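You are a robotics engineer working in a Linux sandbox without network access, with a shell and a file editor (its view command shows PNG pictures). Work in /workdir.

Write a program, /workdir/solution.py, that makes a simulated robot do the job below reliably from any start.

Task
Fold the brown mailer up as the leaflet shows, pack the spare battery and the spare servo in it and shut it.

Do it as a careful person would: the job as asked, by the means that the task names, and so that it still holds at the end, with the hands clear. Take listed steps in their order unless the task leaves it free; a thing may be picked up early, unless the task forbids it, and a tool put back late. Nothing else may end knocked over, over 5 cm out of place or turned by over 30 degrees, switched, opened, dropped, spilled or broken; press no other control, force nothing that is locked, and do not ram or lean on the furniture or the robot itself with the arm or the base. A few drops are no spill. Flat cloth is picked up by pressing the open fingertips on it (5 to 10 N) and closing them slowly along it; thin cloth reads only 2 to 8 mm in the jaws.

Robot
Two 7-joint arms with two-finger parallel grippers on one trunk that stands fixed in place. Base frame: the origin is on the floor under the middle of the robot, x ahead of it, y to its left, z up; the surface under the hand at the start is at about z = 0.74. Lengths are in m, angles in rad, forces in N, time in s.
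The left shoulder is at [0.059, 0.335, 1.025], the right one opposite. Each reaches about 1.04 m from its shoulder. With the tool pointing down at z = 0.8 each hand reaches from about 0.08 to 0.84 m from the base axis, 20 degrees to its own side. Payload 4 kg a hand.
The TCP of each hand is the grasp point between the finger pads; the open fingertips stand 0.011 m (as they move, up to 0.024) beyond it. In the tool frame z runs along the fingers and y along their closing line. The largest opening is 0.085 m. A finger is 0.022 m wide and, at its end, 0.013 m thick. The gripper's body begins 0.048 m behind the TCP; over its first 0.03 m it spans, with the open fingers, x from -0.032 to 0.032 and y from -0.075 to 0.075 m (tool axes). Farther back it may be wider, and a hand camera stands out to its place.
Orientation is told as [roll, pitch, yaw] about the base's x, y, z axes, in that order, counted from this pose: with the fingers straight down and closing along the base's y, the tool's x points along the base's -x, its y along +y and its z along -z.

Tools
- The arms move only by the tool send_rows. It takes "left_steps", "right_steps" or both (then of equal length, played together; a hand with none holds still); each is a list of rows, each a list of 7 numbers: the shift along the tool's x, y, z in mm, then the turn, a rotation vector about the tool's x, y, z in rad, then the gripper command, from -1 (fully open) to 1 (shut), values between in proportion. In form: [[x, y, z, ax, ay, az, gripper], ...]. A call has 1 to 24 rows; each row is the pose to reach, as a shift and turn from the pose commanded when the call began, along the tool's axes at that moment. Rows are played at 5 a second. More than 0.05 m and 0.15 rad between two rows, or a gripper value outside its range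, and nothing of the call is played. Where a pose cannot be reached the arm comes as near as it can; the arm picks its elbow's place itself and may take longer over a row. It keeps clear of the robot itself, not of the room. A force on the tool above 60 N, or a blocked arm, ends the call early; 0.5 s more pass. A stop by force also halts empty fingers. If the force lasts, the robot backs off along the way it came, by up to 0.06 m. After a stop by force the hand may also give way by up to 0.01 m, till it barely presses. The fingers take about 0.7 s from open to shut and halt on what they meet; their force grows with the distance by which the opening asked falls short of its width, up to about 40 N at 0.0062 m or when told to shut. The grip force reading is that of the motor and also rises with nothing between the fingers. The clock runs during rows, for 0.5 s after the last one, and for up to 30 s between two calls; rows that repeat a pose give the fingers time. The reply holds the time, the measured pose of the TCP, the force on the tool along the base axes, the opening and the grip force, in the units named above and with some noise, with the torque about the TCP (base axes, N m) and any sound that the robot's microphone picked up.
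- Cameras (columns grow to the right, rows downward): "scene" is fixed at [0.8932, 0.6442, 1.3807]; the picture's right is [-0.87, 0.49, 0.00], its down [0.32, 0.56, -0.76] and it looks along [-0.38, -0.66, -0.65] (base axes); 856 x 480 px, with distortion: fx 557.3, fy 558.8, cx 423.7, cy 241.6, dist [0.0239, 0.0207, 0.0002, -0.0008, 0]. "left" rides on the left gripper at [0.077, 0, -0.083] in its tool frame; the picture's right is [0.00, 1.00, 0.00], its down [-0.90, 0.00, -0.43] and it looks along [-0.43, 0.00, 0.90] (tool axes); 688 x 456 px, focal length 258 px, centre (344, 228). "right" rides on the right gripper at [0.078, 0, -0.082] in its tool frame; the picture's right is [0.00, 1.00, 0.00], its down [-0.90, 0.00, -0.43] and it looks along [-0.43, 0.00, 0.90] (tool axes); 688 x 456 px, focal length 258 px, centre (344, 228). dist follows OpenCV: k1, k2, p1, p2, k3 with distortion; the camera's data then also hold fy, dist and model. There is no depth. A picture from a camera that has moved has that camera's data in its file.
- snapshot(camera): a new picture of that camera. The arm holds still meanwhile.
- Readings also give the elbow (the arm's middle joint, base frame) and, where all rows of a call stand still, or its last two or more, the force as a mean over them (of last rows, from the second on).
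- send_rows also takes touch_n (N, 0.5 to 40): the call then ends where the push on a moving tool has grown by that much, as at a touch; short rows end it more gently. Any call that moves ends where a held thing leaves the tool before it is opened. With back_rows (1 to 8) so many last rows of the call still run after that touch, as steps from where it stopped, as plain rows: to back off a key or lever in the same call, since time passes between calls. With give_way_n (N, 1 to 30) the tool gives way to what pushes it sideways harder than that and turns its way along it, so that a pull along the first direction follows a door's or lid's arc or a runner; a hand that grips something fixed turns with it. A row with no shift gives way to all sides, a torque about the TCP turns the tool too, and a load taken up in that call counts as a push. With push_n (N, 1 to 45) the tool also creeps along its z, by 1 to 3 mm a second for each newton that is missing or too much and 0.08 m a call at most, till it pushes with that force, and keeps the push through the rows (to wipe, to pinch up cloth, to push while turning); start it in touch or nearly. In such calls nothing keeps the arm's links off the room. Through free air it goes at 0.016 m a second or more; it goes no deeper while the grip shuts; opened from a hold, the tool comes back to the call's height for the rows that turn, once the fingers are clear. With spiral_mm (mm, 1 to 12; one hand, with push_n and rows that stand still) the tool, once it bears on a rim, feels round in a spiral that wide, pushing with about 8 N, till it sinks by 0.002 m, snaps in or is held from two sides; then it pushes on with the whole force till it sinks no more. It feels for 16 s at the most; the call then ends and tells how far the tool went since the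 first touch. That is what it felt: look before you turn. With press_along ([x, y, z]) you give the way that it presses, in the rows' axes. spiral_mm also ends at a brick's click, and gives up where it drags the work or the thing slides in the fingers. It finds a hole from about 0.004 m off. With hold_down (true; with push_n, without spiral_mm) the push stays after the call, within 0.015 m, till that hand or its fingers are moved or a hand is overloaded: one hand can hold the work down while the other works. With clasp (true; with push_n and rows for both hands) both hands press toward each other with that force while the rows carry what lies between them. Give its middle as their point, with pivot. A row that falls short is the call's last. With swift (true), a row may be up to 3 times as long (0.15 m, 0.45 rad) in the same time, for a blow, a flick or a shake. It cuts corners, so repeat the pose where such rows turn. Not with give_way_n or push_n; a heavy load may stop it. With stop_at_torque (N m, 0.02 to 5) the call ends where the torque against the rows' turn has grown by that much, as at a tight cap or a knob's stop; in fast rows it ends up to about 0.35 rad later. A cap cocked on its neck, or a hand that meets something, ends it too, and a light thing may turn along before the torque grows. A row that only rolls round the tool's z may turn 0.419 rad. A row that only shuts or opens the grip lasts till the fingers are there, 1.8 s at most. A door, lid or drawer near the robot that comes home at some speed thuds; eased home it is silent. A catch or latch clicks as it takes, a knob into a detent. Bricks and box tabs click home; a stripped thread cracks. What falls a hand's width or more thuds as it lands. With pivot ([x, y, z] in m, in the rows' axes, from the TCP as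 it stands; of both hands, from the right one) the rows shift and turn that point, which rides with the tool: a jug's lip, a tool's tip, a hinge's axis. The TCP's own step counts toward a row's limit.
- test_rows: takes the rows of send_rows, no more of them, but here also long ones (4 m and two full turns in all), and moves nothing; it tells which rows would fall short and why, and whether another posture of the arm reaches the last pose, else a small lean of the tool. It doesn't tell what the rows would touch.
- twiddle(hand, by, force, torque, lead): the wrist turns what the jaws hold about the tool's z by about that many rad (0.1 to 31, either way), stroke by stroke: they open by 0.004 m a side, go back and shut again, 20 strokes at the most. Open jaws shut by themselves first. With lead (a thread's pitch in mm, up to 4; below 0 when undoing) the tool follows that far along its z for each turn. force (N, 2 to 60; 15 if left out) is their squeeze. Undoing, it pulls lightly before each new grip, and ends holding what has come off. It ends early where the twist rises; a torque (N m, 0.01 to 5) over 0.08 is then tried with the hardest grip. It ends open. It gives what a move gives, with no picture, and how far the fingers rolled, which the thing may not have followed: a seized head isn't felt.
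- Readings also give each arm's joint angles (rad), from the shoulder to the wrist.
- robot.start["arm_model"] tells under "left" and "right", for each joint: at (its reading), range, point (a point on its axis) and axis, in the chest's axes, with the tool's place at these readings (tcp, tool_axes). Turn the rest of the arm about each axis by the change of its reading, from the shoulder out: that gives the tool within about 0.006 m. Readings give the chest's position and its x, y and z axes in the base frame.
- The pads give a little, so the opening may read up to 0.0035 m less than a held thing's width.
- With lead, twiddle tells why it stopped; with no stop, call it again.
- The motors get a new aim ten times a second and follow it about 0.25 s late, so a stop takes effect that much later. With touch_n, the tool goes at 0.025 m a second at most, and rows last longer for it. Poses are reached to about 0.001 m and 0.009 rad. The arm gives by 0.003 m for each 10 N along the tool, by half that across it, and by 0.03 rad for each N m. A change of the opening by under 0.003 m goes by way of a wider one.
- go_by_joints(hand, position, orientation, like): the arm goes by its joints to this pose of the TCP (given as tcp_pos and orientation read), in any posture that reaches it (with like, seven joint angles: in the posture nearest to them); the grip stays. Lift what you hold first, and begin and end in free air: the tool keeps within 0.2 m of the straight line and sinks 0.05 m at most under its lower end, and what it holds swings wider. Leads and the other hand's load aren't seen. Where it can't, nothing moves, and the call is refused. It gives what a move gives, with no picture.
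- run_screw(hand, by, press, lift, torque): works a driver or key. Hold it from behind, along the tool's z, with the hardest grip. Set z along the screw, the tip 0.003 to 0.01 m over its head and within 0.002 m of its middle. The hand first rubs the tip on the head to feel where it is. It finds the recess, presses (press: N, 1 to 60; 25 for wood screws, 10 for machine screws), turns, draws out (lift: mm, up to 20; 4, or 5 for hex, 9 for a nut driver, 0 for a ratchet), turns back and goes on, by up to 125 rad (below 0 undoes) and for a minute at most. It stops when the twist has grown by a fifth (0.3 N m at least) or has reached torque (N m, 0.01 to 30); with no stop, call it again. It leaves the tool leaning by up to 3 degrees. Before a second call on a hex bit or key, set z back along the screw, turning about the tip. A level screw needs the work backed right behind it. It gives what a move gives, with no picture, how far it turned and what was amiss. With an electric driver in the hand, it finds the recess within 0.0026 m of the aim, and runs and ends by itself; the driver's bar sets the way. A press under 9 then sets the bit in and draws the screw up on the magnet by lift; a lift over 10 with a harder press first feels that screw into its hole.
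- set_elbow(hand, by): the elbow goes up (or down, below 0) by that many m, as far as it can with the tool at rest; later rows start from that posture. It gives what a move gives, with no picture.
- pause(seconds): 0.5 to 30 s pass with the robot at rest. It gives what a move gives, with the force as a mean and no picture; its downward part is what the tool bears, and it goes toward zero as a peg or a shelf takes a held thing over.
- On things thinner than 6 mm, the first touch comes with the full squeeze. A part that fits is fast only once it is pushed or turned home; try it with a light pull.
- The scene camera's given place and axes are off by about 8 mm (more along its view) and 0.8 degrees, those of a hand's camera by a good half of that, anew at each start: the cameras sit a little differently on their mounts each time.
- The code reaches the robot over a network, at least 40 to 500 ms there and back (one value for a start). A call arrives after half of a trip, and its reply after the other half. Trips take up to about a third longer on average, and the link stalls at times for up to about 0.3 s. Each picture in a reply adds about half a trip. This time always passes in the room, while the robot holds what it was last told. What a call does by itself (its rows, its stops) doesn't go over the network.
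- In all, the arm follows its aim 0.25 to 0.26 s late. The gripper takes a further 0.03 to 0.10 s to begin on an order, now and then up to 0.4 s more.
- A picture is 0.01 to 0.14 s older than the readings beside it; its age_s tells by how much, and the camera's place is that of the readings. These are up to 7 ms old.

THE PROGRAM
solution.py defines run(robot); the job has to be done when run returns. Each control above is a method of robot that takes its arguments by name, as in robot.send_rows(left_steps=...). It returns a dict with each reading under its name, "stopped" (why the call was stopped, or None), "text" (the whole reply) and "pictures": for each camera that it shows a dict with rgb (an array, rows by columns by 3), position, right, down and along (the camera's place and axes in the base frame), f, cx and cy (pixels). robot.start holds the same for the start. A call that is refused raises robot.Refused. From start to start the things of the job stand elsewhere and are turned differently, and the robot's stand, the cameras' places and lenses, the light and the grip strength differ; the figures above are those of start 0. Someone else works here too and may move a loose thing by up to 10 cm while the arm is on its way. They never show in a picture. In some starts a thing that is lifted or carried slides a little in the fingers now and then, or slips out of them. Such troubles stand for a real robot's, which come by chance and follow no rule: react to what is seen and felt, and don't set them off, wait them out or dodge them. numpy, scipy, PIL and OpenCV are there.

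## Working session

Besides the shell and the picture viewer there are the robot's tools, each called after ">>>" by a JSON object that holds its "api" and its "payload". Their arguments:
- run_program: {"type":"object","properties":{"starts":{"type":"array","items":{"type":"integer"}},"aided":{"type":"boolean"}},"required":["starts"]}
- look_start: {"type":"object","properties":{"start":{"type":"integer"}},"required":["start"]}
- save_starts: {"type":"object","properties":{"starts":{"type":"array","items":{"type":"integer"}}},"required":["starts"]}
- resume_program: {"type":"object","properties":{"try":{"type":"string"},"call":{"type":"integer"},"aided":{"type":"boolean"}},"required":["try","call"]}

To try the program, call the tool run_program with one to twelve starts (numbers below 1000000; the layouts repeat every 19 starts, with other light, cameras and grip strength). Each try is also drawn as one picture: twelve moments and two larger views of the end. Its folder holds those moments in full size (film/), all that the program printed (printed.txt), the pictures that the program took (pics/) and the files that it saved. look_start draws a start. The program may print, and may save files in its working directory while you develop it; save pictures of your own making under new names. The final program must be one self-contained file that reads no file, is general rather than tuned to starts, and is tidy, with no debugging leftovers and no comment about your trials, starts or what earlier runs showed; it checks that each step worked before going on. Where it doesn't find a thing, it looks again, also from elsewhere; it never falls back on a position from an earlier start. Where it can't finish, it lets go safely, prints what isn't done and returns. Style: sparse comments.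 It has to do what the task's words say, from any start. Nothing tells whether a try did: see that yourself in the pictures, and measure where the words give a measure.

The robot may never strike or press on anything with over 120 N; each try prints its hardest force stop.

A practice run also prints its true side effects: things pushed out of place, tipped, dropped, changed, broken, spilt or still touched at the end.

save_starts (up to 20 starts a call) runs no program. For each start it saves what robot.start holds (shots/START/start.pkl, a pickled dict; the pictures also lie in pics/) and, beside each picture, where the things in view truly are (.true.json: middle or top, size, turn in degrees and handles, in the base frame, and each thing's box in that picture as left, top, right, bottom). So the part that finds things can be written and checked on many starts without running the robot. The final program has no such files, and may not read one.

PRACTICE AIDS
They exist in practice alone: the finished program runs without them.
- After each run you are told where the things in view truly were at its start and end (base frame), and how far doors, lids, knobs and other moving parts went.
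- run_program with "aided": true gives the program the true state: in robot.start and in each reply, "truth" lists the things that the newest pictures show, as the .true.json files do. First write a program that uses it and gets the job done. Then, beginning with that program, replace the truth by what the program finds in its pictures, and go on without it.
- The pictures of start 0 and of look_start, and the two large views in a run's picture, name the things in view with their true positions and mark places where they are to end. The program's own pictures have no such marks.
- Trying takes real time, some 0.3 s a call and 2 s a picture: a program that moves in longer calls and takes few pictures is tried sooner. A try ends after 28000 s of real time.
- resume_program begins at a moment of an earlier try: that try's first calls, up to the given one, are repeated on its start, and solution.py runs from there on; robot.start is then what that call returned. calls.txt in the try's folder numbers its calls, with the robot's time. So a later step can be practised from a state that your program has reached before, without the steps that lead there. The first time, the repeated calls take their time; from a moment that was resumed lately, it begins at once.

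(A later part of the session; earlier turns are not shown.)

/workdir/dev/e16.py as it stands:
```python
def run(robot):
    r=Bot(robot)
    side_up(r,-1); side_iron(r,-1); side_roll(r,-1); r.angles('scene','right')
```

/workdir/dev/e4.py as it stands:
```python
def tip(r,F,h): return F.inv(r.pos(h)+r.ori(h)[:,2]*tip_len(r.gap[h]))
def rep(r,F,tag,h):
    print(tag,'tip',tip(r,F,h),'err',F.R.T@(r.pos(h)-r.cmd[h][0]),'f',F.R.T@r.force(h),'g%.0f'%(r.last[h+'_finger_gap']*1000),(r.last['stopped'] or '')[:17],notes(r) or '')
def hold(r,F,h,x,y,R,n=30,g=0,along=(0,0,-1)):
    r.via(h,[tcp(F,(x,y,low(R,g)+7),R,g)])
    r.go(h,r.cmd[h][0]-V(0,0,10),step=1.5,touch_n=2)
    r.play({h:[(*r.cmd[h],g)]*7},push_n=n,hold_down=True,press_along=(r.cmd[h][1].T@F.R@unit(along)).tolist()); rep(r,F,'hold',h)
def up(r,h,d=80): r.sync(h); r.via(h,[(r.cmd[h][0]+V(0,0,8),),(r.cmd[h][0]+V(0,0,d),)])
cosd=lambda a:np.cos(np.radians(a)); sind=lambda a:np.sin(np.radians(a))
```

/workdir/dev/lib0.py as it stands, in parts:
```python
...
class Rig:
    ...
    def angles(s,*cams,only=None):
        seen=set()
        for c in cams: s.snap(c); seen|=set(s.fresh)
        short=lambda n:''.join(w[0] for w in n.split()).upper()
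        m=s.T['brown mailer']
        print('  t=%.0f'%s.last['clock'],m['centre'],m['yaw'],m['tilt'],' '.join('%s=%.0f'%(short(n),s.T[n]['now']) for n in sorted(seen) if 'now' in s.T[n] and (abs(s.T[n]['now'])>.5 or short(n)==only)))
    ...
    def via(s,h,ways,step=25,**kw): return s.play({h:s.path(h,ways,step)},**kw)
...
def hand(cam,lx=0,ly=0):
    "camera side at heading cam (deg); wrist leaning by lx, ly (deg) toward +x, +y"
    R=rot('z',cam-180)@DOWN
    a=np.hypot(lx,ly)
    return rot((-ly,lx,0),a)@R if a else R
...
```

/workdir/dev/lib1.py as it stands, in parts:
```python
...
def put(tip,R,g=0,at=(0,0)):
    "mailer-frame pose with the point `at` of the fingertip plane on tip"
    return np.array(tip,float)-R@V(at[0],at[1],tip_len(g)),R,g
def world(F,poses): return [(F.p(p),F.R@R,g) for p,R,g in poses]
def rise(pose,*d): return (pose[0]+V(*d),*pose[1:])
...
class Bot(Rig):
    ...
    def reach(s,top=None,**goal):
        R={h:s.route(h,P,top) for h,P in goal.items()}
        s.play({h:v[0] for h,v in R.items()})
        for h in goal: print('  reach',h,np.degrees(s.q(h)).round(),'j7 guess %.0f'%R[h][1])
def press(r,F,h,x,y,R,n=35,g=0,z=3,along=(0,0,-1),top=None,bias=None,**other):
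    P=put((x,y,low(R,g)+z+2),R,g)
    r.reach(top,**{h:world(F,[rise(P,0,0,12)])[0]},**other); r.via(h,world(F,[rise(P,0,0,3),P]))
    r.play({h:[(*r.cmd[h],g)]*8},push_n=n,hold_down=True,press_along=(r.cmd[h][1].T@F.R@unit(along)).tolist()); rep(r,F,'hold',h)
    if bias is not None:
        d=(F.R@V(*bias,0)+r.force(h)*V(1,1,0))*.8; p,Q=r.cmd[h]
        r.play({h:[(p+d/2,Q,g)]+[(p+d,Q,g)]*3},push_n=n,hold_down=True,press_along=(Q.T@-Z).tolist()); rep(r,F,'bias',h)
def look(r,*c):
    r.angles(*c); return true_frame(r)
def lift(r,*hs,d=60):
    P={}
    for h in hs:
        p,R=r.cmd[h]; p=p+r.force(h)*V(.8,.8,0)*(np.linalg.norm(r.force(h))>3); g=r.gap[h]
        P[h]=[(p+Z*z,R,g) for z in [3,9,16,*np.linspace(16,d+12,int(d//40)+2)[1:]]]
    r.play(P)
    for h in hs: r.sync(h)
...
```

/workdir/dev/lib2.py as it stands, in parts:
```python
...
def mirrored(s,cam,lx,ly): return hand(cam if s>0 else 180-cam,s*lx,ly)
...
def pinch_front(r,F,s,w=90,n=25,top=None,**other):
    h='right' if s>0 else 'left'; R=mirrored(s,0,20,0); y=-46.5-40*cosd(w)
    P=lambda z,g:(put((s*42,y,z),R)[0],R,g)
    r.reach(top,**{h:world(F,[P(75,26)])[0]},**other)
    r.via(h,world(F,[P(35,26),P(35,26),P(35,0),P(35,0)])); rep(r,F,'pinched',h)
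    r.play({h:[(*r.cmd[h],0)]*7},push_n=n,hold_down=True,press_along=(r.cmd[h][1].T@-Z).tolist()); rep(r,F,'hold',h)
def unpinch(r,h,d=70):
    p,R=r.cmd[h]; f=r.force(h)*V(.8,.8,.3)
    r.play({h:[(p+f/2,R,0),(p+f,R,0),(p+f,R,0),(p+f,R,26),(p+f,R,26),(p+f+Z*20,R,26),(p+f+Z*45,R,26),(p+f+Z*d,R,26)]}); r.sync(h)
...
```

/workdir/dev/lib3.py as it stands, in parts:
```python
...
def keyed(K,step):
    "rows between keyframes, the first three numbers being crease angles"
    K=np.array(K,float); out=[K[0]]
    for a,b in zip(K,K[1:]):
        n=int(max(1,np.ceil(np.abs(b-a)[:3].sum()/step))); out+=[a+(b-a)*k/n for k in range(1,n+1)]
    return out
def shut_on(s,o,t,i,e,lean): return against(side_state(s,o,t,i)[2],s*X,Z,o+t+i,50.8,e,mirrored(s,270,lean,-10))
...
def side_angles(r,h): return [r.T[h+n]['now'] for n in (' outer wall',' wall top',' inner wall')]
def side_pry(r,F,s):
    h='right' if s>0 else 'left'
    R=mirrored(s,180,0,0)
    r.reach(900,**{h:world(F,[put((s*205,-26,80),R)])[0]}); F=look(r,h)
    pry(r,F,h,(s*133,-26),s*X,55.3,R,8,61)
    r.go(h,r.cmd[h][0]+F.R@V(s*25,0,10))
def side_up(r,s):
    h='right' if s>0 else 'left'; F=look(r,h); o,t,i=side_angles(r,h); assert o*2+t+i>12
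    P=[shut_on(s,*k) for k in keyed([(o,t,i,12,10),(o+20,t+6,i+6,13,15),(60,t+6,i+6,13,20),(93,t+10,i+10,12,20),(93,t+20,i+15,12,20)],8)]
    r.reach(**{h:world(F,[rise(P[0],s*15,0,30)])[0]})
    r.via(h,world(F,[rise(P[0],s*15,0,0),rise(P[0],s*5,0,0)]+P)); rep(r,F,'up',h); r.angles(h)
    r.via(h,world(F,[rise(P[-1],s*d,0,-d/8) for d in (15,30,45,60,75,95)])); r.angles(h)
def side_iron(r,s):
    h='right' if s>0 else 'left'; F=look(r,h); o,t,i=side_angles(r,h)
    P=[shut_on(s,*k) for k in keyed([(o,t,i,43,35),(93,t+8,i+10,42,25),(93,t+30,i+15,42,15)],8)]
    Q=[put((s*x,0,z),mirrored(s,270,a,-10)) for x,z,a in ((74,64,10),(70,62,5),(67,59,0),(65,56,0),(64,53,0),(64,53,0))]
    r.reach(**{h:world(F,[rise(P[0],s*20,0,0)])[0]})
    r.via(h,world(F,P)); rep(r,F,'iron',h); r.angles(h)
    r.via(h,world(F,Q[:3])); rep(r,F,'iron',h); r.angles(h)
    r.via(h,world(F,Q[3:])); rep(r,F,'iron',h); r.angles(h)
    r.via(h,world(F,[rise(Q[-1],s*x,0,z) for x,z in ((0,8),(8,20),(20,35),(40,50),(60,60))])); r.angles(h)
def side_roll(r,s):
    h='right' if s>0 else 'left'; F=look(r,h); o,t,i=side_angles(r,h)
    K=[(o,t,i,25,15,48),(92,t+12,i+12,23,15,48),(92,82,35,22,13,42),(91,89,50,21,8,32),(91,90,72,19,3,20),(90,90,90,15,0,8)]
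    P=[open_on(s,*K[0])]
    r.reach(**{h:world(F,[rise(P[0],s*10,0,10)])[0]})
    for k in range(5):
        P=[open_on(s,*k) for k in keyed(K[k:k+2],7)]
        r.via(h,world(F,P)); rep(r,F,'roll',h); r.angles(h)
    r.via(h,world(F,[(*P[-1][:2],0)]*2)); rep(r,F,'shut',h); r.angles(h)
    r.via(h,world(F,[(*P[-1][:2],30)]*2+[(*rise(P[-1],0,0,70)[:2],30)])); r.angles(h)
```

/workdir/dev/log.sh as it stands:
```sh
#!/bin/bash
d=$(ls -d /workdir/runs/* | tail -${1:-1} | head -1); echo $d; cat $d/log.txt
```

```bash
cd /workdir; dev/log.sh | grep -v reach | sed 's/RBE=82 RFE=86 ROW=1//'
```

```text
/workdir/runs/034_start18
  t=240 [0.457, 0.016, 0.742] -90.0 0 BW=58 FW=90 LBE=84 LFE=85 LIW=24 
up tip [-39.6  -0.1  82.1] err [ 0.9 -0.1 -0.4] f [-0.3  0.9  1.1] g0  
  t=248 [0.457, 0.017, 0.742] -90.0 0 BW=58 FW=90 LBE=90 LFE=90 LIW=52 LOW=90 LWT=13 
  t=250 [0.457, 0.017, 0.742] -90.0 0 BW=58 FW=90 LBE=84 LFE=86 LIW=29 LOW=57 LWT=3 
  t=250 [0.457, 0.017, 0.742] -90.0 0 BW=58 FW=90 LBE=84 LFE=86 LIW=29 LOW=57 LWT=3 
iron tip [-74.1   3.6  69.7] err [-10.1   3.5   4.3] f [-18.3   1.6  11.5] g0  
  t=264 [0.459, 0.009, 0.741] -92.0 0 BW=59 FW=90 LBE=94 LFE=149 LIW=-29 LOW=92 LWT=32 
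iron tip [-71.2   3.   68.1] err [-4.1  3.1  9.1] f [-10.8  -1.   19.8] g0  
  t=265 [0.459, 0.009, 0.741] -92.0 0 BW=59 FW=90 LBE=92 LFE=126 LIW=-35 LOW=92 LWT=52 
iron tip [-69.1   3.   63.9] err [-4.9  3.1 10.9] f [-12.9  -2.5  23.6] g0  
  t=267 [0.459, 0.009, 0.741] -92.0 0 BW=59 FW=90 LBE=92 LFE=126 LIW=-66 LOW=92 LWT=84 
  t=268 [0.458, 0.013, 0.742] -90.0 0 BW=59 FW=90 LBE=84 LFE=85 LIW=-24 LOW=51 
  t=268 [0.458, 0.013, 0.742] -90.0 0 BW=59 FW=90 LBE=84 LFE=85 LIW=-24 LOW=51 
roll tip [-67.8   0.8  51.8] err [ 0.5  0.3 -0.9] f [-1.4  0.6  0.3] g48  
  t=283 [0.458, 0.014, 0.742] -90.0 0 BW=59 FW=90 LBE=84 LFE=88 LIW=-24 LOW=77 LWT=40 
roll tip [-64.8   1.6  43.6] err [-0.4  1.1  3.1] f [-2.3 -0.3  7.7] g42  
  t=286 [0.458, 0.014, 0.741] -90.0 0 BW=59 FW=90 LBE=86 LFE=89 LIW=-31 LOW=83 LWT=44 
roll tip [-64.4   2.   40.4] err [1.9 1.7 8.1] f [-2.  -1.5 17.4] g32  
  t=288 [0.458, 0.014, 0.741] -90.0 0 BW=59 FW=90 LBE=90 LFE=90 LIW=-56 LOW=90 LWT=60 
roll tip [-69.6   2.1  36.3] err [ 0.   2.  11.6] f [-5.  -1.9 24.4] g22  
  t=289 [0.458, 0.014, 0.741] -90.0 0 BW=59 FW=90 LBE=90 LFE=90 LIW=-80 LOW=90 LWT=84 
roll tip [-74.9   2.4  35.5] err [-0.9  2.3 16.7] f [-9.3 -5.3 36.2] g11  
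  t=291 [0.458, 0.014, 0.741] -90.0 0 BW=60 FW=89 LBE=90 LFE=91 LIW=-88 LOW=90 LWT=90 
shut tip [-75.7   2.7  35.7] err [-1.6  2.6 16.7] f [-10.   -6.6  35.4] g10  
  t=292 [0.458, 0.014, 0.741] -90.0 0 BW=60 FW=89 LBE=90 LFE=93 LIW=-89 LOW=90 LWT=90 
  t=295 [0.458, 0.014, 0.742] -90.0 0 BW=60 FW=90 LBE=84 LFE=88 LIW=-35 LOW=75 LWT=52 
  t=295 [0.458, 0.014, 0.742] -90.0 0 BW=60 FW=90 LBE=84 LFE=88 LIW=-35 LOW=75 LWT=52 
```

```bash
cd /workdir; ls runs/034_start18/pics/*.png | tail -15; sed -n 133,152p runs/034_start18/calls.txt; python3 -c "
import cv2,numpy as np,glob
f=sorted(glob.glob('runs/034_start18/pics/*_left.png'))[-12:]
a=[cv2.resize(cv2.convertScaleAbs(cv2.imread(n),alpha=1.6),None,fx=.8,fy=.8) for n in (f[0],f[2],f[3],f[5])]
cv2.imwrite('tmp/a.png',np.vstack([np.hstack(a[:2]),np.hstack(a[2:])]))"
```

```text
runs/034_start18/pics/175_left.png
runs/034_start18/pics/180_left.png
runs/034_start18/pics/182_left.png
runs/034_start18/pics/184_left.png
runs/034_start18/pics/186_left.png
runs/034_start18/pics/187_left.png
runs/034_start18/pics/193_left.png
runs/034_start18/pics/195_left.png
runs/034_start18/pics/197_left.png
runs/034_start18/pics/199_left.png
runs/034_start18/pics/201_left.png
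runs/034_start18/pics/203_left.png
runs/034_start18/pics/206_left.png
runs/034_start18/pics/207_scene.png
runs/034_start18/pics/208_right.png
133 240.0 s send_rows
134 240.0 s snapshot
135 243.3 s send_rows
136 248.1 s send_rows
137 248.1 s snapshot
138 249.9 s send_rows
139 250.0 s snapshot
140 250.2 s snapshot
141 255.6 s send_rows
142 260.9 s send_rows
143 263.9 s send_rows
144 264.0 s snapshot
145 265.2 s send_rows
146 265.4 s snapshot
147 266.7 s send_rows
148 266.7 s snapshot
149 268.3 s send_rows
150 268.4 s snapshot
151 268.5 s snapshot
152 273.9 s send_rows
```

View /workdir/tmp/a.png

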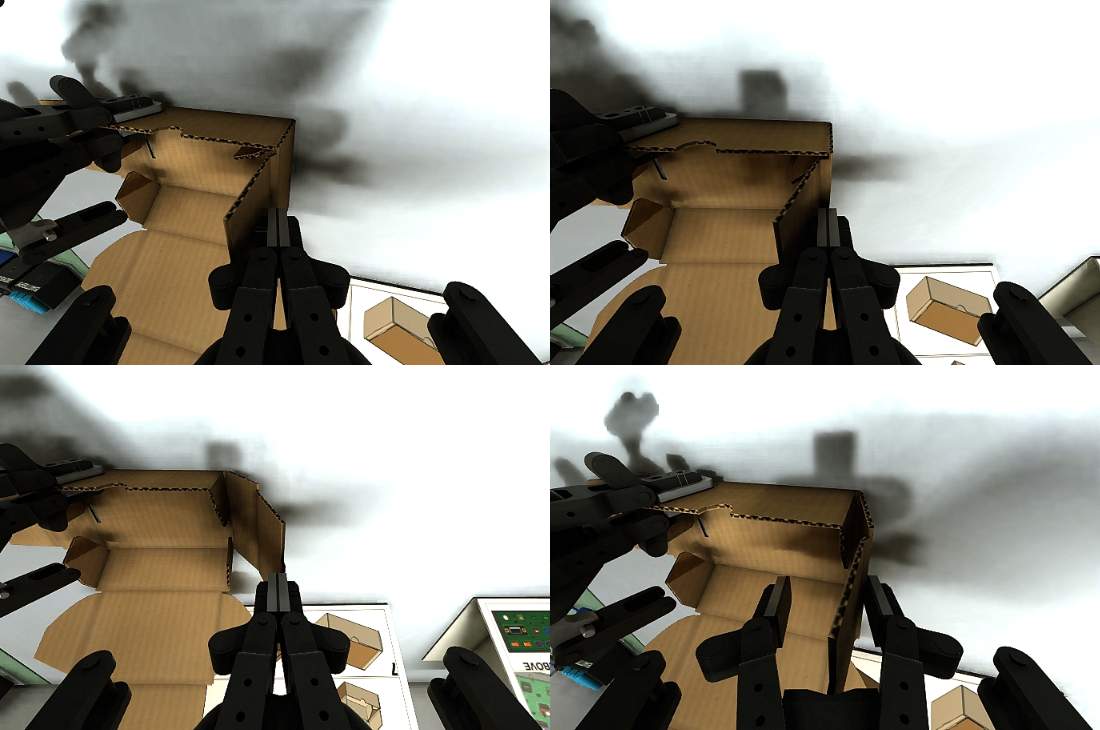

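```bash
cd /workdir; python3 - <<'E'
s=open('dev/lib3.py').read()
i=s.index('def side_up'); j=s.index('def side_roll')
s=s[:i]+'''def side_up(r,s):
    h='right' if s>0 else 'left'; F=look(r,h); o,t,i=side_angles(r,h); assert o*2+t+i>12
    P=[shut_on(s,*k) for k in keyed([(o,t,i,14,8),(o+20,t+6,i+6,15,10),(60,t+6,i+8,15,12),(93,t+10,i+14,15,12),(92,15,95,14,12)],8)]
    r.reach(**{h:world(F,[rise(P[0],s*15,0,30)])[0]})
    r.via(h,world(F,[rise(P[0],s*15,0,0),rise(P[0],s*5,0,0)]+P)); rep(r,F,'up',h); r.angles(h)
    r.via(h,world(F,[rise(P[-1],s*x,0,z) for x,z in ((0,12),(5,26),(15,42),(35,58),(65,66),(95,60))])); r.angles(h)
def side_iron(r,s):
    h='right' if s>0 else 'left'; F=look(r,h); o,t,i=side_angles(r,h)
    P=[shut_on(s,*k) for k in keyed([(o,t,i,46,15),(90,t+5,i+5,47,10)],8)]
    Q=[put((s*x,0,z),mirrored(s,270,a,-10)) for x,z,a in ((80,62,6),(77,60,4),(74,58,2),(72,55,0),(71,52,0),(72,50,0))]
    r.reach(**{h:world(F,[rise(P[0],s*15,0,0)])[0]})
    r.via(h,world(F,P)); rep(r,F,'iron',h); r.angles(h)
    for k in (0,2,4): r.via(h,world(F,Q[k:k+2])); rep(r,F,'iron',h); r.angles(h)
    r.robot.pause(seconds=5)
    r.via(h,world(F,[rise(Q[-1],s*x,0,z) for x,z in ((0,8),(4,16),(12,28),(20,45),(20,60))])); r.angles(h)
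'''+s[j:]
open('dev/lib3.py','w').write(s)
E
cat dev/lib0.py dev/e4.py dev/lib1.py dev/lib2.py dev/lib3.py dev/e16.py > solution.py
```

```text
(no output)
```

>>> {"api": "resume_program", "payload": {"try": "033_start18", "call": 133, "aided": true}}

```text
start 18: the program ran to its end; ended at 288 s after 38 calls; force stops 0; side effects: mailer front is still touched; picture: runs/035_start18/film.png
truly, at the start (base frame, m): brown mailer middle [0.322, -0.01, 0.741], turned -124.0 degrees; spare battery middle [0.336, -0.24, 0.748], turned -69.0 degrees; brown mailer inside top [0.325, -0.012, 0.743], turned -124.0 degrees; spare servo middle [0.341, -0.321, 0.749], turned -61.0 degrees; brown mailer left outer wall middle [0.38, 0.077, 0.741], turned to -0.0 degrees (shut 90.0, open 0.0); brown mailer left back ear middle [0.434, 0.029, 0.741], turned to 0.0 degrees (shut 90.0, open 0.0); brown mailer back wall middle [0.383, -0.051, 0.741], turned to -0.0 degrees (shut 90.0, open 0.0); brown mailer left wall top middle [0.397, 0.102, 0.741], turned to -0.0 degrees (shut 90.0, open 0.0); brown mailer left front ear middle [0.315, 0.108, 0.741], turned to -0.0 degrees (shut 90.0, open 0.0); brown mailer left inner wall middle [0.413, 0.126, 0.741], turned to -0.0 degrees (shut 90.0, open 0.0); brown mailer front wall middle [0.262, 0.03, 0.741], turned to 0.0 degrees (shut 90.0, open 0.0); brown mailer left lid wing middle [0.49, -0.019, 0.741], turned to 0.0 degrees (shut 90.0, open 0.0); brown mailer lid middle [0.442, -0.091, 0.741], turned to -0.0 degrees (shut 90.0, open 0.0); brown mailer right back ear middle [0.329, -0.129, 0.741], turned to 0.0 degrees (shut 90.0, open 0.0); brown mailer right outer wall middle [0.264, -0.097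, 0.741], turned to -0.0 degrees (shut 90.0, open 0.0); brown mailer right front ear middle [0.21, -0.049, 0.741], turned to -0.0 degrees (shut 90.0, open 0.0)
truly, at the end (base frame, m): brown mailer middle [0.457, 0.017, 0.742], turned -90.0 degrees; spare battery middle [0.336, -0.24, 0.748], turned -69.0 degrees; brown mailer inside top [0.461, 0.017, 0.743], turned -90.0 degrees; spare servo middle [0.341, -0.321, 0.749], turned -61.0 degrees; brown mailer right front ear middle [0.43, -0.059, 0.767], turned to 85.9 degrees (shut 90.0, open 0.0); brown mailer front wall middle [0.41, 0.017, 0.768], turned to 89.5 degrees (shut 90.0, open 0.0); brown mailer left wall top middle [0.457, 0.092, 0.795], turned to 77.6 degrees (shut 90.0, open 0.0); brown mailer left inner wall middle [0.457, 0.089, 0.77], turned to 101.4 degrees (shut 90.0, open 0.0); brown mailer right outer wall middle [0.457, -0.088, 0.742], turned to 0.9 degrees (shut 90.0, open 0.0); brown mailer left outer wall middle [0.457, 0.096, 0.768], turned to 89.6 degrees (shut 90.0, open 0.0); brown mailer left front ear middle [0.43, 0.092, 0.767], turned to 89.4 degrees (shut 90.0, open 0.0); brown mailer right back ear middle [0.496, -0.061, 0.772], turned to 82.1 degrees (shut 90.0, open 0.0); brown mailer left back ear middle [0.496, 0.092, 0.773], turned to 89.2 degrees (shut 90.0, open 0.0); brown mailer left lid wing middle [0.544, 0.103, 0.831], turned to 0.1 degrees (shut 90.0, open 0.0); brown mailer right wall top middle [0.457, -0.118, 0.742], turned to 0.0 degrees (shut 90.0, open 0.0); brown mailer back wall middle [0.515, 0.017, 0.766], turned to 65.3 degrees (shut 90.0, open 0.0)
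truly, parts that move: brown mailer left outer wall turns from 90 (shut) to 0 (open) degrees: -0 at the start, -0 to 90.7 on the way, 89.6 at the end; brown mailer left back ear turns from 90 (shut) to 0 (open) degrees: 0 at the start, 0 to 107.1 on the way, 89.2 at the end; brown mailer back wall turns from 90 (shut) to 0 (open) degrees: -0 at the start, -0 to 65.3 on the way, 65.3 at the end; brown mailer left wall top turns from 90 (shut) to 0 (open) degrees: -0 at the start, -0 to 86.3 on the way, 77.6 at the end; brown mailer left front ear turns from 90 (shut) to 0 (open) degrees: -0 at the start, -0 to 97.6 on the way, 89.4 at the end; brown mailer left inner wall turns from 90 (shut) to 0 (open) degrees: -0 at the start, -0 to 110.3 on the way, 101.4 at the end; brown mailer front wall turns from 90 (shut) to 0 (open) degrees: 0 at the start, 0 to 89.7 on the way, 89.5 at the end; brown mailer left lid wing turns from 90 (shut) to 0 (open) degrees: 0 at the start, 0 to 0.1 on the way, 0.1 at the end
```

```bash
cd /workdir; dev/log.sh | sed 's/RBE=82 RFE=86 ROW=1//'; grep -i "click\|sound" runs/035_start18/replies.txt
```

```text
/workdir/runs/035_start18
  t=240 [0.457, 0.016, 0.742] -90.0 0 BW=58 FW=90 LBE=84 LFE=85 LIW=24 
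  reach left [-12.  34. -29. 125.  40.  16. 131.] j7 guess 169
up tip [-37.7  -0.2  53.2] err [ 0.1 -0.1 -0.4] f [0.1 0.4 1.6] g0  
  t=250 [0.457, 0.017, 0.741] -90.0 0 BW=58 FW=90 LBE=90 LFE=90 LIW=97 LOW=90 LWT=15 L=1 
  t=252 [0.457, 0.017, 0.742] -90.0 0 BW=58 FW=90 LBE=84 LFE=85 LIW=48 LOW=48 LWT=3 
  t=252 [0.457, 0.017, 0.742] -90.0 0 BW=58 FW=90 LBE=84 LFE=85 LIW=48 LOW=48 
  reach left [-12.  35. -36. 122.  33.  16. 133.] j7 guess 165
iron tip [-77.7   0.5  66.6] err [-1.   0.5 -1.3] f [-1.9 -0.1  0.5] g0  
  t=256 [0.457, 0.017, 0.742] -90.0 0 BW=58 FW=90 LBE=90 LFE=90 LIW=55 LOW=90 LWT=6 
iron tip [-75.9  -0.   64. ] err [1.1 0.  4. ] f [-0.1 -2.   8.9] g0  
  t=257 [0.457, 0.017, 0.741] -90.0 0 BW=58 FW=90 LBE=89 LFE=89 LIW=77 LOW=90 LWT=10 
iron tip [-70.5   0.3  60.9] err [1.4 0.3 5.9] f [-1.9 -1.2 12.7] g0  
  t=258 [0.457, 0.017, 0.741] -90.0 0 BW=58 FW=90 LBE=90 LFE=91 LIW=63 LOW=90 LWT=50 
iron tip [-69.    0.2  57.4] err [2.9 0.2 7.4] f [ 0.3 -2.4 15.6] g0  
  t=259 [0.457, 0.017, 0.741] -90.0 0 BW=59 FW=90 LBE=89 LFE=90 LIW=56 LOW=90 LWT=78 
  t=266 [0.457, 0.017, 0.742] -90.0 0 BW=60 FW=90 LBE=84 LFE=86 LIW=48 LOW=51 LWT=48 
  t=266 [0.457, 0.017, 0.742] -90.0 0 BW=60 FW=90 LBE=84 LFE=86 LIW=48 LOW=51 LWT=48 
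  reach left [ -8.  33. -33. 121.  23.  17. 140.] j7 guess 163
roll tip [-67.5   1.   41.6] err [2.6 0.4 1.3] f [ 1.3 -0.1  4.1] g49  
  t=271 [0.457, 0.017, 0.741] -90.0 0 BW=62 FW=90 LBE=103 LFE=89 LIW=64 LOW=84 LWT=52 
roll tip [-61.4   1.   40.5] err [2.9 0.5 0. ] f [ 1.2 -0.   3.6] g41  
  t=274 [0.457, 0.017, 0.741] -90.0 0 BW=63 FW=90 LBE=107 LFE=89 LIW=68 LOW=88 LWT=49 
roll tip [-61.4   0.5  38.5] err [4.6 0.3 6.1] f [ 2.3 -2.7 14.8] g36  
  t=276 [0.457, 0.017, 0.741] -90.0 0 BW=64 FW=89 LBE=104 LFE=96 LIW=102 LOW=91 LWT=22 
roll tip [-70.4   0.5  25. ] err [-0.9  0.5  0.3] f [-0.7  1.3  3.2] g18  
  t=278 [0.457, 0.017, 0.741] -90.0 0 BW=65 FW=90 LBE=90 LFE=90 LIW=90 LOW=90 LWT=74 
roll tip [-75.3   0.6  23.2] err [-1.3  0.6  4.5] f [-5.  -1.6 11. ] g9  
  t=279 [0.457, 0.017, 0.741] -90.0 0 BW=65 FW=90 LBE=90 LFE=90 LIW=107 LOW=90 LWT=74 
shut tip [-75.1   0.6  22.6] err [-1.1  0.6  3.6] f [-3.7 -1.4  9. ] g10  
  t=285 [0.457, 0.017, 0.741] -90.0 0 BW=65 FW=90 LBE=90 LFE=90 LIW=103 LOW=90 LWT=77 
  t=288 [0.457, 0.017, 0.742] -90.0 0 BW=65 FW=90 LBE=89 LFE=89 LIW=101 LOW=90 LWT=78 
  t=288 [0.457, 0.017, 0.742] -90.0 0 BW=65 FW=90 LBE=89 LFE=89 LIW=101 LOW=90 LWT=78 
```

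```bash
cd /workdir; grep -vE "^(left|right|chest|clock|---)" runs/035_start18/replies.txt | head; grep -E "left_grasp|left_finger" runs/035_start18/replies.txt | tail -10 | tr '\n' ' '; python3 -c "
import cv2,numpy as np,glob
f=sorted(glob.glob('runs/035_start18/pics/*_left.png'))
a=[cv2.resize(cv2.convertScaleAbs(cv2.imread(n),alpha=1.6),None,fx=.8,fy=.8) for n in (f[-8],f[-6],f[-5],f[-1])]
cv2.imwrite('tmp/a.png',np.vstack([np.hstack(a[:2]),np.hstack(a[2:])]))"
```

```text
left_finger_gap: 0.0361 left_grasp_force: 11.8 left_finger_gap: 0.0184 left_grasp_force: 2.3 left_finger_gap: 0.0093 left_grasp_force: 10.8 left_finger_gap: 0.0095 left_grasp_force: 9.7 left_finger_gap: 0.0299 left_grasp_force: 0.1 
```

View /workdir/tmp/a.png

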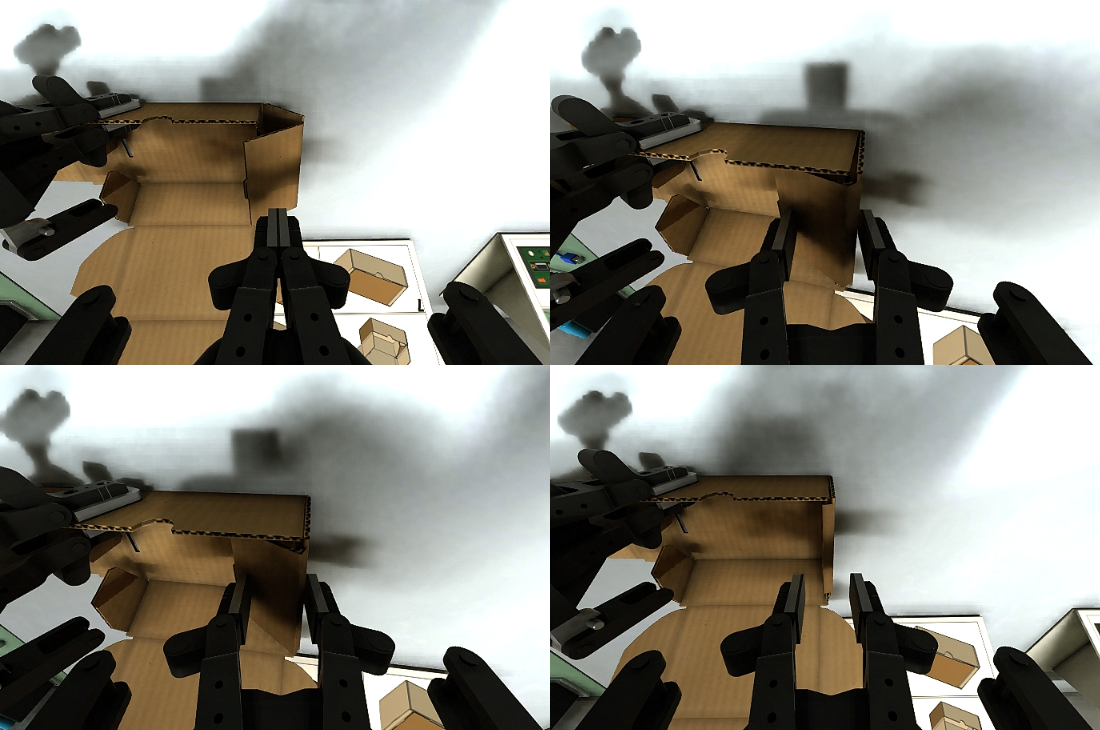

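```bash
cd /workdir; tail -4 runs/035_start18/calls.txt; cat >> dev/lib3.py <<'E'
def side_seat(r,s,n=25):
    h='right' if s>0 else 'left'; F=look(r,h)
    press(r,F,h,s*75,0,mirrored(s,270,0,-10),n,z=57); r.angles(h); lift(r,h,d=30); r.angles(h)
E
cat > dev/e16.py <<'E'
def run(robot):
    r=Bot(robot)
    side_seat(r,-1); unpinch(r,'right'); F=look(r,'left','right')
    pinch_front(r,F,-1,r.T['front wall']['now'],top=900,right=world(F,[put((205,-26,80),hand(180))])[0]); F=look(r,'right')
    side_pry(r,F,1); side_up(r,1); side_iron(r,1); side_roll(r,1); side_seat(r,1); r.angles('scene','left')
E
cat dev/lib0.py dev/e4.py dev/lib1.py dev/lib2.py dev/lib3.py dev/e16.py > solution.py
```

```text
168 287.6 s send_rows
169 287.7 s snapshot
170 287.8 s snapshot
171 287.9 s snapshot
```

>>> {"api": "resume_program", "payload": {"try": "035_start18", "call": 168, "aided": true}}

```text
start 18: the program ran to its end; ended at 364 s after 67 calls; force stops 0; side effects: mailer front is still touched; mailer left inner is still touched; picture: runs/036_start18/film.png
truly, at the start (base frame, m): brown mailer middle [0.322, -0.01, 0.741], turned -124.0 degrees; spare battery middle [0.336, -0.24, 0.748], turned -69.0 degrees; brown mailer inside top [0.325, -0.012, 0.743], turned -124.0 degrees; spare servo middle [0.341, -0.321, 0.749], turned -61.0 degrees; brown mailer left outer wall middle [0.38, 0.077, 0.741], turned to -0.0 degrees (shut 90.0, open 0.0); brown mailer left back ear middle [0.434, 0.029, 0.741], turned to 0.0 degrees (shut 90.0, open 0.0); brown mailer back wall middle [0.383, -0.051, 0.741], turned to -0.0 degrees (shut 90.0, open 0.0); brown mailer left wall top middle [0.397, 0.102, 0.741], turned to -0.0 degrees (shut 90.0,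 open 0.0); brown mailer left front ear middle [0.315, 0.108, 0.741], turned to -0.0 degrees (shut 90.0, open 0.0); brown mailer left inner wall middle [0.413, 0.126, 0.741], turned to -0.0 degrees (shut 90.0, open 0.0); brown mailer front wall middle [0.262, 0.03, 0.741], turned to 0.0 degrees (shut 90.0, open 0.0); brown mailer left lid wing middle [0.49, -0.019, 0.741], turned to 0.0 degrees (shut 90.0, open 0.0); brown mailer lid middle [0.442, -0.091, 0.741], turned to -0.0 degrees (shut 90.0, open 0.0); brown mailer right back ear middle [0.329, -0.129, 0.741], turned to 0.0 degrees (shut 90.0, open 0.0); brown mailer right outer wall middle [0.264, -0.097, 0.741], turned to -0.0 degrees (shut 90.0, open 0.0); brown mailer right front ear middle [0.21, -0.049, 0.741], turned to -0.0 degrees (shut 90.0, open 0.0)
truly, at the end (base frame, m): brown mailer middle [0.455, 0.012, 0.742], turned -89.0 degrees; spare battery middle [0.336, -0.24, 0.748], turned -69.0 degrees; brown mailer inside top [0.459, 0.012, 0.743], turned -89.0 degrees; spare servo middle [0.341, -0.321, 0.749], turned -61.0 degrees; brown mailer left front ear middle [0.427, 0.088, 0.767], turned to 85.1 degrees (shut 90.0, open 0.0); brown mailer front wall middle [0.408, 0.011, 0.768], turned to 89.7 degrees (shut 90.0, open 0.0); brown mailer right inner wall middle [0.457, -0.086, 0.799], turned to 51.0 degrees (shut 90.0, open 0.0); brown mailer left inner wall middle [0.454, 0.099, 0.793], turned to 70.8 degrees (shut 90.0, open 0.0); brown mailer left outer wall middle [0.454, 0.108, 0.761], turned to 48.2 degrees (shut 90.0, open 0.0); brown mailer left wall top middle [0.453, 0.125, 0.785], turned to 49.6 degrees (shut 90.0, open 0.0); brown mailer right wall top middle [0.457, -0.106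, 0.78], turned to 50.6 degrees (shut 90.0, open 0.0); brown mailer right front ear middle [0.43, -0.065, 0.767], turned to 86.0 degrees (shut 90.0, open 0.0); brown mailer right lid wing middle [0.532, -0.073, 0.835], turned to 0.4 degrees (shut 90.0, open 0.0); brown mailer left back ear middle [0.489, 0.089, 0.771], turned to 85.8 degrees (shut 90.0, open 0.0); brown mailer right back ear middle [0.492, -0.065, 0.771], turned to 82.3 degrees (shut 90.0, open 0.0); brown mailer right outer wall middle [0.457, -0.087, 0.759], turned to 41.1 degrees (shut 90.0, open 0.0)
truly, parts that move: brown mailer left outer wall turns from 90 (shut) to 0 (open) degrees: -0 at the start, -0 to 90.7 on the way, 48.2 at the end; brown mailer left back ear turns from 90 (shut) to 0 (open) degrees: 0 at the start, 0 to 106.7 on the way, 85.8 at the end; brown mailer back wall turns from 90 (shut) to 0 (open) degrees: -0 at the start, -0 to 65.1 on the way, 64.9 at the end; brown mailer left wall top turns from 90 (shut) to 0 (open) degrees: -0 at the start, -0 to 86 on the way, 49.6 at the end; brown mailer left front ear turns from 90 (shut) to 0 (open) degrees: -0 at the start, -0 to 98.1 on the way, 85.1 at the end; brown mailer left inner wall turns from 90 (shut) to 0 (open) degrees: -0 at the start, -0 to 111.1 on the way, 70.8 at the end; brown mailer front wall turns from 90 (shut) to 0 (open) degrees: 0 at the start, 0 to 90.9 on the way, 89.7 at the end; brown mailer left lid wing turns from 90 (shut) to 0 (open) degrees: 0 at the start, 0 to 0.1 on the way, 0.1 at the end
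```

```bash
cd /workdir; dev/log.sh | sed 's/LBE=[89]. LFE=[89]. //'; grep -vE "^(left|right|chest|clock|---)" runs/036_start18/replies.txt | cut -c1-200
```

```text
/workdir/runs/036_start18
  t=283 [0.457, 0.017, 0.742] -90.0 0 BW=65 FW=90 LIW=60 LOW=52 LWT=47 RBE=82 RFE=86 ROW=1
  reach left [ 25.  32. -14. 109.  25.  34. 124.] j7 guess 144
hold tip [-67.6   0.3  57.2] err [0. 0. 0.] f [ 3.3 -4.6 23.6] g0  
  t=287 [0.457, 0.017, 0.741] -90.0 0 BW=65 FW=89 LIW=75 LOW=58 LWT=45 RBE=82 RFE=86 ROW=1
  t=288 [0.457, 0.017, 0.742] -90.0 0 BW=65 FW=90 LIW=60 LOW=52 LWT=46 RBE=82 RFE=86 ROW=1
  t=291 [0.456, 0.015, 0.741] -89.0 0 BW=65 FW=86 LIW=60 LOW=51 LWT=46 RBE=82 RFE=82 ROW=1
  reach left [ 45.  31.  28. 118. -56.  40. -67.] j7 guess -117
  reach right [ 15.  29.  -8. 112.   6.  40.  65.] j7 guess 70
pinched tip [-41.1 -49.5  35.1] err [ 1.  -0.1  0.1] f [-0.1 -1.  -0.3] g3  
hold tip [-40.5 -48.7  34.1] err [0. 0. 0.] f [-2.8 -2.6 24.9] g3  
  t=305 [0.453, 0.015, 0.742] -89.0 0 BW=65 FW=91 LFE=86 LIW=63 LOW=49 LWT=49 RFE=82 ROW=1
  reach right [ 16.  29.  -7. 111.   5.  41.  65.] j7 guess 70
  t=307 [0.453, 0.015, 0.742] -89.0 0 BW=65 FW=91 LFE=86 LIW=64 LOW=49 LWT=49 RFE=82 ROW=1
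  reach right [ 17.  36.  -6. 115.   7.  29.  64.] j7 guess 70
push tip [199.9 -27.9  -0.1] err [ 8.2 -1.8  3.4] f [15.4 -0.5  9. ] g0  
lifted tip [168.3 -27.5  46. ] err [ 1.2 -1.4  5.1] f [ 5.9 -2.7  9.7] g0  
  t=317 [0.454, 0.016, 0.742] -89.0 0 BW=65 FW=91 LFE=86 LIW=65 LOW=49 LWT=50 RFE=82 RIW=31
  reach right [ -6.  34. -28. 122.  35.  18. 132.] j7 guess 166
up tip [35.7 -1.2 54.3] err [-2.1 -1.2  0.7] f [-0.5  0.2  1.7] g0  
  t=326 [0.454, 0.016, 0.742] -89.0 0 BW=65 FW=90 LIW=66 LOW=49 LWT=52 RBE=84 RFE=88 RIW=102 ROW=79 RWT=12
  t=329 [0.454, 0.015, 0.742] -89.0 0 BW=65 FW=90 LIW=66 LOW=49 LWT=52 RFE=86 RIW=51 ROW=39 RWT=1
  t=329 [0.454, 0.015, 0.742] -89.0 0 BW=65 FW=90 LIW=66 LOW=49 LWT=52 RFE=86 RIW=51 ROW=39 RWT=1
  reach right [ -6.  36. -32. 122.  30.  14. 134.] j7 guess 163
iron tip [76.3 -1.5 68.2] err [-0.6 -1.5  0.3] f [0.5 0.2 0.5] g0  
  t=333 [0.454, 0.015, 0.742] -89.0 0 FW=90 LIW=68 LOW=48 LWT=52 RBE=89 RFE=89 RIW=60 ROW=90 RWT=4
iron tip [74.4 -1.3 64.3] err [-2.4 -1.3  4.3] f [ 0.7 -2.   8. ] g0  
  t=334 [0.454, 0.015, 0.741] -89.0 0 FW=90 LIW=68 LOW=48 LWT=52 RBE=89 RFE=89 RIW=81 ROW=89 RWT=7
iron tip [70.5 -1.1 62.3] err [-1.6 -1.1  7.3] f [ 2.6 -2.6 12.7] g0  
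  t=335 [0.454, 0.015, 0.741] -89.0 0 FW=90 LIW=68 LOW=48 LWT=52 RBE=90 RFE=92 RIW=85 ROW=91 RWT=24
iron tip [68.7 -1.1 56.4] err [-3.3 -1.2  6.4] f [-0.4 -1.  11. ] g0  
  t=336 [0.454, 0.015, 0.741] -89.0 0 FW=90 LIW=68 LOW=48 LWT=52 RBE=88 RFE=89 RIW=53 ROW=88 RWT=85
  t=343 [0.455, 0.015, 0.742] -89.0 0 FW=90 LIW=68 LOW=48 LWT=52 RBE=82 RFE=86 RIW=51 ROW=49 RWT=51
  t=343 [0.455, 0.015, 0.742] -89.0 0 FW=90 LIW=68 LOW=48 LWT=52 RBE=82 RFE=86 RIW=51 ROW=49 RWT=51
  reach right [ -1.  33. -30. 118.  20.  18. 140.] j7 guess 160
roll tip [68.3 -1.  42.2] err [-2.6 -1.6  4.5] f [-0.3 -2.9  9.4] g49  
  t=348 [0.455, 0.015, 0.741] -89.0 0 FW=90 LIW=69 LOW=48 LWT=52 RBE=127 RFE=89 RIW=64 ROW=85 RWT=51
roll tip [63.  -1.  43.6] err [-1.1 -1.4  3. ] f [ 0.6 -1.   6.1] g40  
  t=350 [0.455, 0.015, 0.741] -89.0 0 FW=90 LIW=69 LOW=48 LWT=52 RBE=129 RFE=89 RIW=65 ROW=86 RWT=50
roll tip [60.3 -1.1 42.4] err [-5.3 -1.3 10. ] f [ 1.1 -3.3 18.9] g38  
  t=352 [0.455, 0.015, 0.741] -89.0 0 FW=90 LIW=69 LOW=48 LWT=51 RBE=132 RFE=96 RIW=85 ROW=91 RWT=31
roll tip [60.1 -0.8 42.2] err [-8.4 -0.9 17.4] f [-2.1 -5.8 28.4] g38  
  t=353 [0.455, 0.015, 0.741] -89.0 0 FW=89 LIW=69 LOW=48 LWT=51 RBE=134 RFE=113 RIW=80 ROW=91 RWT=36
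roll tip [59.9 -0.5 42.2] err [-12.6  -0.6  23.4] f [ -2.  -10.4  40.5] g38  
  t=355 [0.455, 0.015, 0.741] -89.0 0 FW=89 LIW=69 LOW=48 LWT=51 RBE=134 RFE=122 RIW=78 ROW=92 RWT=38
shut tip [59.8 -0.4 42.3] err [-12.9  -0.5  23.3] f [-3.3 -8.5 39. ] g38  
  t=356 [0.455, 0.015, 0.741] -89.0 0 FW=89 LIW=69 LOW=48 LWT=51 RBE=134 RFE=133 RIW=78 ROW=92 RWT=39
  t=358 [0.455, 0.011, 0.742] -89.0 0 FW=90 LIW=70 LOW=48 LWT=50 RBE=82 RFE=86 RIW=52 ROW=46 RWT=51
  t=358 [0.455, 0.011, 0.742] -89.0 0 FW=90 LIW=70 LOW=48 LWT=50 RBE=82 RFE=86 RIW=52 ROW=46 RWT=51
  reach right [ 31.  33. -10. 107.  20.  34. 126.] j7 guess 142
hold tip [71.9 -0.4 57.5] err [0. 0. 0.] f [-0.8 -6.4 22.8] g0  
  t=362 [0.455, 0.012, 0.741] -89.0 0 FW=90 LIW=71 LOW=48 LWT=50 RBE=92 RFE=86 RIW=66 ROW=33 RWT=60
  t=364 [0.455, 0.012, 0.742] -89.0 0 FW=90 LIW=71 LOW=48 LWT=50 RBE=82 RFE=86 RIW=51 ROW=41 RWT=51
  t=364 [0.455, 0.012, 0.742] -89.0 0 FW=90 LIW=71 LOW=48 LWT=50 RBE=82 RFE=86 RIW=51 ROW=41 RWT=51
stopped in row 5 (right hand): the held thing left the tool; the commanded pose is now the measured one
```

```bash
cd /workdir
cat >> dev/lib3.py <<'E'
def side_lock(r,s):
    h='right' if s>0 else 'left'; F=look(r,h); o,t,i=side_angles(r,h)
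    P=[shut_on(s,*k) for k in keyed([(o,t,i,46,15),(90,t+5,i+5,47,10)],8)]
    Q=lambda x,z,a=0,g=0:(put((s*x,0,z),mirrored(s,270,a,-10))[0],mirrored(s,270,a,-10),g)
    r.reach(**{h:world(F,[rise(P[0],s*15,0,0)])[0]})
    r.via(h,world(F,P+[Q(*k) for k in ((80,62,6),(77,60,4),(74,58,2),(72,55),(71,52),(72,50),(75,50))])); rep(r,F,'iron',h); r.angles(h)
    r.robot.pause(seconds=5)
    for K in ([(75,52,0,0),(74,52,0,26)],[(70,48,0,26),(68,45,0,26)],[(70,41,0,20),(72,37,0,16)],[(74,33,0,12),(75,28,0,8)],[(75,24,0,8),(75,20,0,8)],[(75,20,0,0)]):
        r.via(h,world(F,[Q(*k) for k in K])); rep(r,F,'roll',h); r.angles(h)
    r.via(h,world(F,[Q(75,22,0,30),Q(75,22,0,30),Q(75,85,0,30)])); r.angles(h)
E
cat > dev/e16.py <<'E'
def run(robot):
    r=Bot(robot)
    side_lock(r,-1); side_seat(r,-1)
E
cat dev/lib0.py dev/e4.py dev/lib1.py dev/lib2.py dev/lib3.py dev/e16.py > solution.py; sed -n 134,142p runs/035_start18/calls.txt
```

```text
134 240.0 s snapshot
135 243.3 s send_rows
136 248.7 s send_rows
137 250.0 s send_rows
138 250.1 s snapshot
139 252.5 s send_rows
140 252.6 s snapshot
141 252.7 s snapshot
142 253.9 s send_rows
```

>>> {"api": "resume_program", "payload": {"try": "035_start18", "call": 139, "aided": true}}

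```text
start 18: the program ran to its end; ended at 284 s after 26 calls; force stops 0; side effects: mailer front is still touched; picture: runs/037_start18/film.png
truly, at the start (base frame, m): brown mailer middle [0.322, -0.01, 0.741], turned -124.0 degrees; spare battery middle [0.336, -0.24, 0.748], turned -69.0 degrees; brown mailer inside top [0.325, -0.012, 0.743], turned -124.0 degrees; spare servo middle [0.341, -0.321, 0.749], turned -61.0 degrees; brown mailer left outer wall middle [0.38, 0.077, 0.741], turned to -0.0 degrees (shut 90.0, open 0.0); brown mailer left back ear middle [0.434, 0.029, 0.741], turned to 0.0 degrees (shut 90.0, open 0.0); brown mailer back wall middle [0.383, -0.051, 0.741], turned to -0.0 degrees (shut 90.0, open 0.0); brown mailer left wall top middle [0.397, 0.102, 0.741], turned to -0.0 degrees (shut 90.0, open 0.0); brown mailer left front ear middle [0.315, 0.108, 0.741], turned to -0.0 degrees (shut 90.0, open 0.0); brown mailer left inner wall middle [0.413, 0.126, 0.741], turned to -0.0 degrees (shut 90.0, open 0.0); brown mailer front wall middle [0.262, 0.03, 0.741], turned to 0.0 degrees (shut 90.0, open 0.0); brown mailer left lid wing middle [0.49, -0.019, 0.741], turned to 0.0 degrees (shut 90.0, open 0.0); brown mailer lid middle [0.442, -0.091, 0.741], turned to -0.0 degrees (shut 90.0, open 0.0); brown mailer right back ear middle [0.329, -0.129, 0.741], turned to 0.0 degrees (shut 90.0, open 0.0); brown mailer right outer wall middle [0.264, -0.097, 0.741], turned to -0.0 degrees (shut 90.0, open 0.0); brown mailer right front ear middle [0.21, -0.049, 0.741], turned to -0.0 degrees (shut 90.0, open 0.0)
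truly, at the end (base frame, m): brown mailer middle [0.457, 0.018, 0.742], turned -90.0 degrees; spare battery middle [0.336, -0.24, 0.748], turned -69.0 degrees; brown mailer inside top [0.461, 0.018, 0.743], turned -90.0 degrees; spare servo middle [0.341, -0.321, 0.749], turned -61.0 degrees; brown mailer right front ear middle [0.43, -0.059, 0.767], turned to 85.9 degrees (shut 90.0, open 0.0); brown mailer front wall middle [0.41, 0.017, 0.768], turned to 89.5 degrees (shut 90.0, open 0.0); brown mailer left inner wall middle [0.456, 0.105, 0.802], turned to 48.1 degrees (shut 90.0, open 0.0); brown mailer left wall top middle [0.456, 0.128, 0.786], turned to 50.9 degrees (shut 90.0, open 0.0); brown mailer right outer wall middle [0.457, -0.087, 0.742], turned to 0.9 degrees (shut 90.0, open 0.0); brown mailer left front ear middle [0.43, 0.094, 0.767], turned to 85.5 degrees (shut 90.0, open 0.0); brown mailer left outer wall middle [0.456, 0.113, 0.762], turned to 51.5 degrees (shut 90.0, open 0.0); brown mailer left back ear middle [0.498, 0.095, 0.773], turned to 83.6 degrees (shut 90.0, open 0.0); brown mailer right back ear middle [0.499, -0.06, 0.773], turned to 82.1 degrees (shut 90.0, open 0.0); brown mailer left lid wing middle [0.55, 0.104, 0.828], turned to 0.1 degrees (shut 90.0, open 0.0); brown mailer right wall top middle [0.457, -0.117, 0.742], turned to 0.0 degrees (shut 90.0, open 0.0); brown mailer back wall middle [0.516, 0.018, 0.765], turned to 60.9 degrees (shut 90.0, open 0.0)
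truly, parts that move: brown mailer left outer wall turns from 90 (shut) to 0 (open) degrees: -0 at the start, -0 to 90.7 on the way, 51.5 at the end; brown mailer left back ear turns from 90 (shut) to 0 (open) degrees: 0 at the start, 0 to 90.6 on the way, 83.6 at the end; brown mailer back wall turns from 90 (shut) to 0 (open) degrees: -0 at the start, -0 to 60.9 on the way, 60.9 at the end; brown mailer left wall top turns from 90 (shut) to 0 (open) degrees: -0 at the start, -0 to 87.4 on the way, 50.9 at the end; brown mailer left front ear turns from 90 (shut) to 0 (open) degrees: -0 at the start, -0 to 96.8 on the way, 85.5 at the end; brown mailer left inner wall turns from 90 (shut) to 0 (open) degrees: -0 at the start, -0 to 96.7 on the way, 48.1 at the end; brown mailer front wall turns from 90 (shut) to 0 (open) degrees: 0 at the start, 0 to 89.7 on the way, 89.5 at the end; brown mailer left lid wing turns from 90 (shut) to 0 (open) degrees: 0 at the start, 0 to 0.1 on the way, 0.1 at the end
```

```bash
cd /workdir; dev/log.sh | sed 's/RBE=8. RFE=8. ROW=1//'; grep -vE "^(left|right|chest|clock|---)" runs/037_start18/replies.txt | cut -c1-200
```

```text
/workdir/runs/037_start18
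  t=252 [0.457, 0.017, 0.742] -90.0 0 BW=58 FW=90 LBE=84 LFE=85 LIW=48 LOW=48 LWT=3 
  reach left [-12.  35. -36. 123.  32.  16. 133.] j7 guess 165
iron tip [-72.   -0.1  57.3] err [ 3.  -0.2  7.3] f [ 2.3 -2.9 13.5] g0  
  t=257 [0.457, 0.017, 0.741] -90.0 0 BW=59 FW=90 LBE=87 LFE=89 LIW=50 LOW=86 LWT=85 
roll tip [-73.9   0.3  57.6] err [0.2 0.4 5.3] f [-1.3 -1.3  9.4] g27  
  t=264 [0.457, 0.017, 0.741] -90.0 0 BW=59 FW=90 LBE=79 LFE=88 LIW=34 LOW=72 LWT=78 
roll tip [-69.7   1.4  51.1] err [-1.5  1.3  5.7] f [-5.8 -0.6 12.4] g31  
  t=266 [0.457, 0.017, 0.741] -90.0 0 BW=60 FW=90 LBE=90 LFE=91 LIW=48 LOW=90 LWT=75 
roll tip [-75.    2.   46.1] err [-2.9  1.9  9.3] f [-7.7 -0.8 19. ] g24  
  t=267 [0.457, 0.017, 0.741] -90.0 0 BW=60 FW=89 LBE=91 LFE=97 LIW=74 LOW=91 LWT=87 
roll tip [-74.9   1.8  32.6] err [0.2 1.6 4.8] f [-0.7  3.5  6.8] g38  
  t=269 [0.457, 0.017, 0.741] -90.0 0 BW=61 FW=90 LBE=90 LFE=94 LIW=76 LOW=91 LWT=86 
roll tip [-73.5   2.1  23.4] err [1.5 1.9 3.6] f [0.8 2.7 4.6] g45  
  t=271 [0.457, 0.017, 0.742] -90.0 0 BW=61 FW=90 LBE=89 LFE=89 LIW=74 LOW=90 LWT=86 
roll tip [-73.9   1.5  23.2] err [1.1 1.4 3.2] f [0.6 1.3 5.1] g48  
  t=276 [0.457, 0.017, 0.741] -90.0 0 BW=61 FW=90 LBE=88 LFE=89 LIW=70 LOW=88 LWT=87 
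  t=278 [0.457, 0.018, 0.741] -90.0 0 BW=61 FW=90 LBE=89 LFE=87 LIW=75 LOW=65 LWT=43 
  t=278 [0.457, 0.018, 0.741] -90.0 0 BW=61 FW=90 LBE=89 LFE=87 LIW=75 LOW=65 LWT=44 
  reach left [ 20.  34. -22. 110.  34.  35. 115.] j7 guess 144
hold tip [-74.6  -0.8  57.7] err [0. 0. 0.] f [ 0.1 -3.8 23.5] g0  
  t=282 [0.457, 0.018, 0.741] -90.0 0 BW=61 FW=89 LBE=86 LFE=86 LIW=67 LOW=54 LWT=52 
  t=284 [0.457, 0.018, 0.742] -90.0 0 BW=61 FW=90 LBE=84 LFE=86 LIW=48 LOW=52 LWT=51 
stopped in row 5 (left hand): the held thing left the tool; the commanded pose is now the measured one
```

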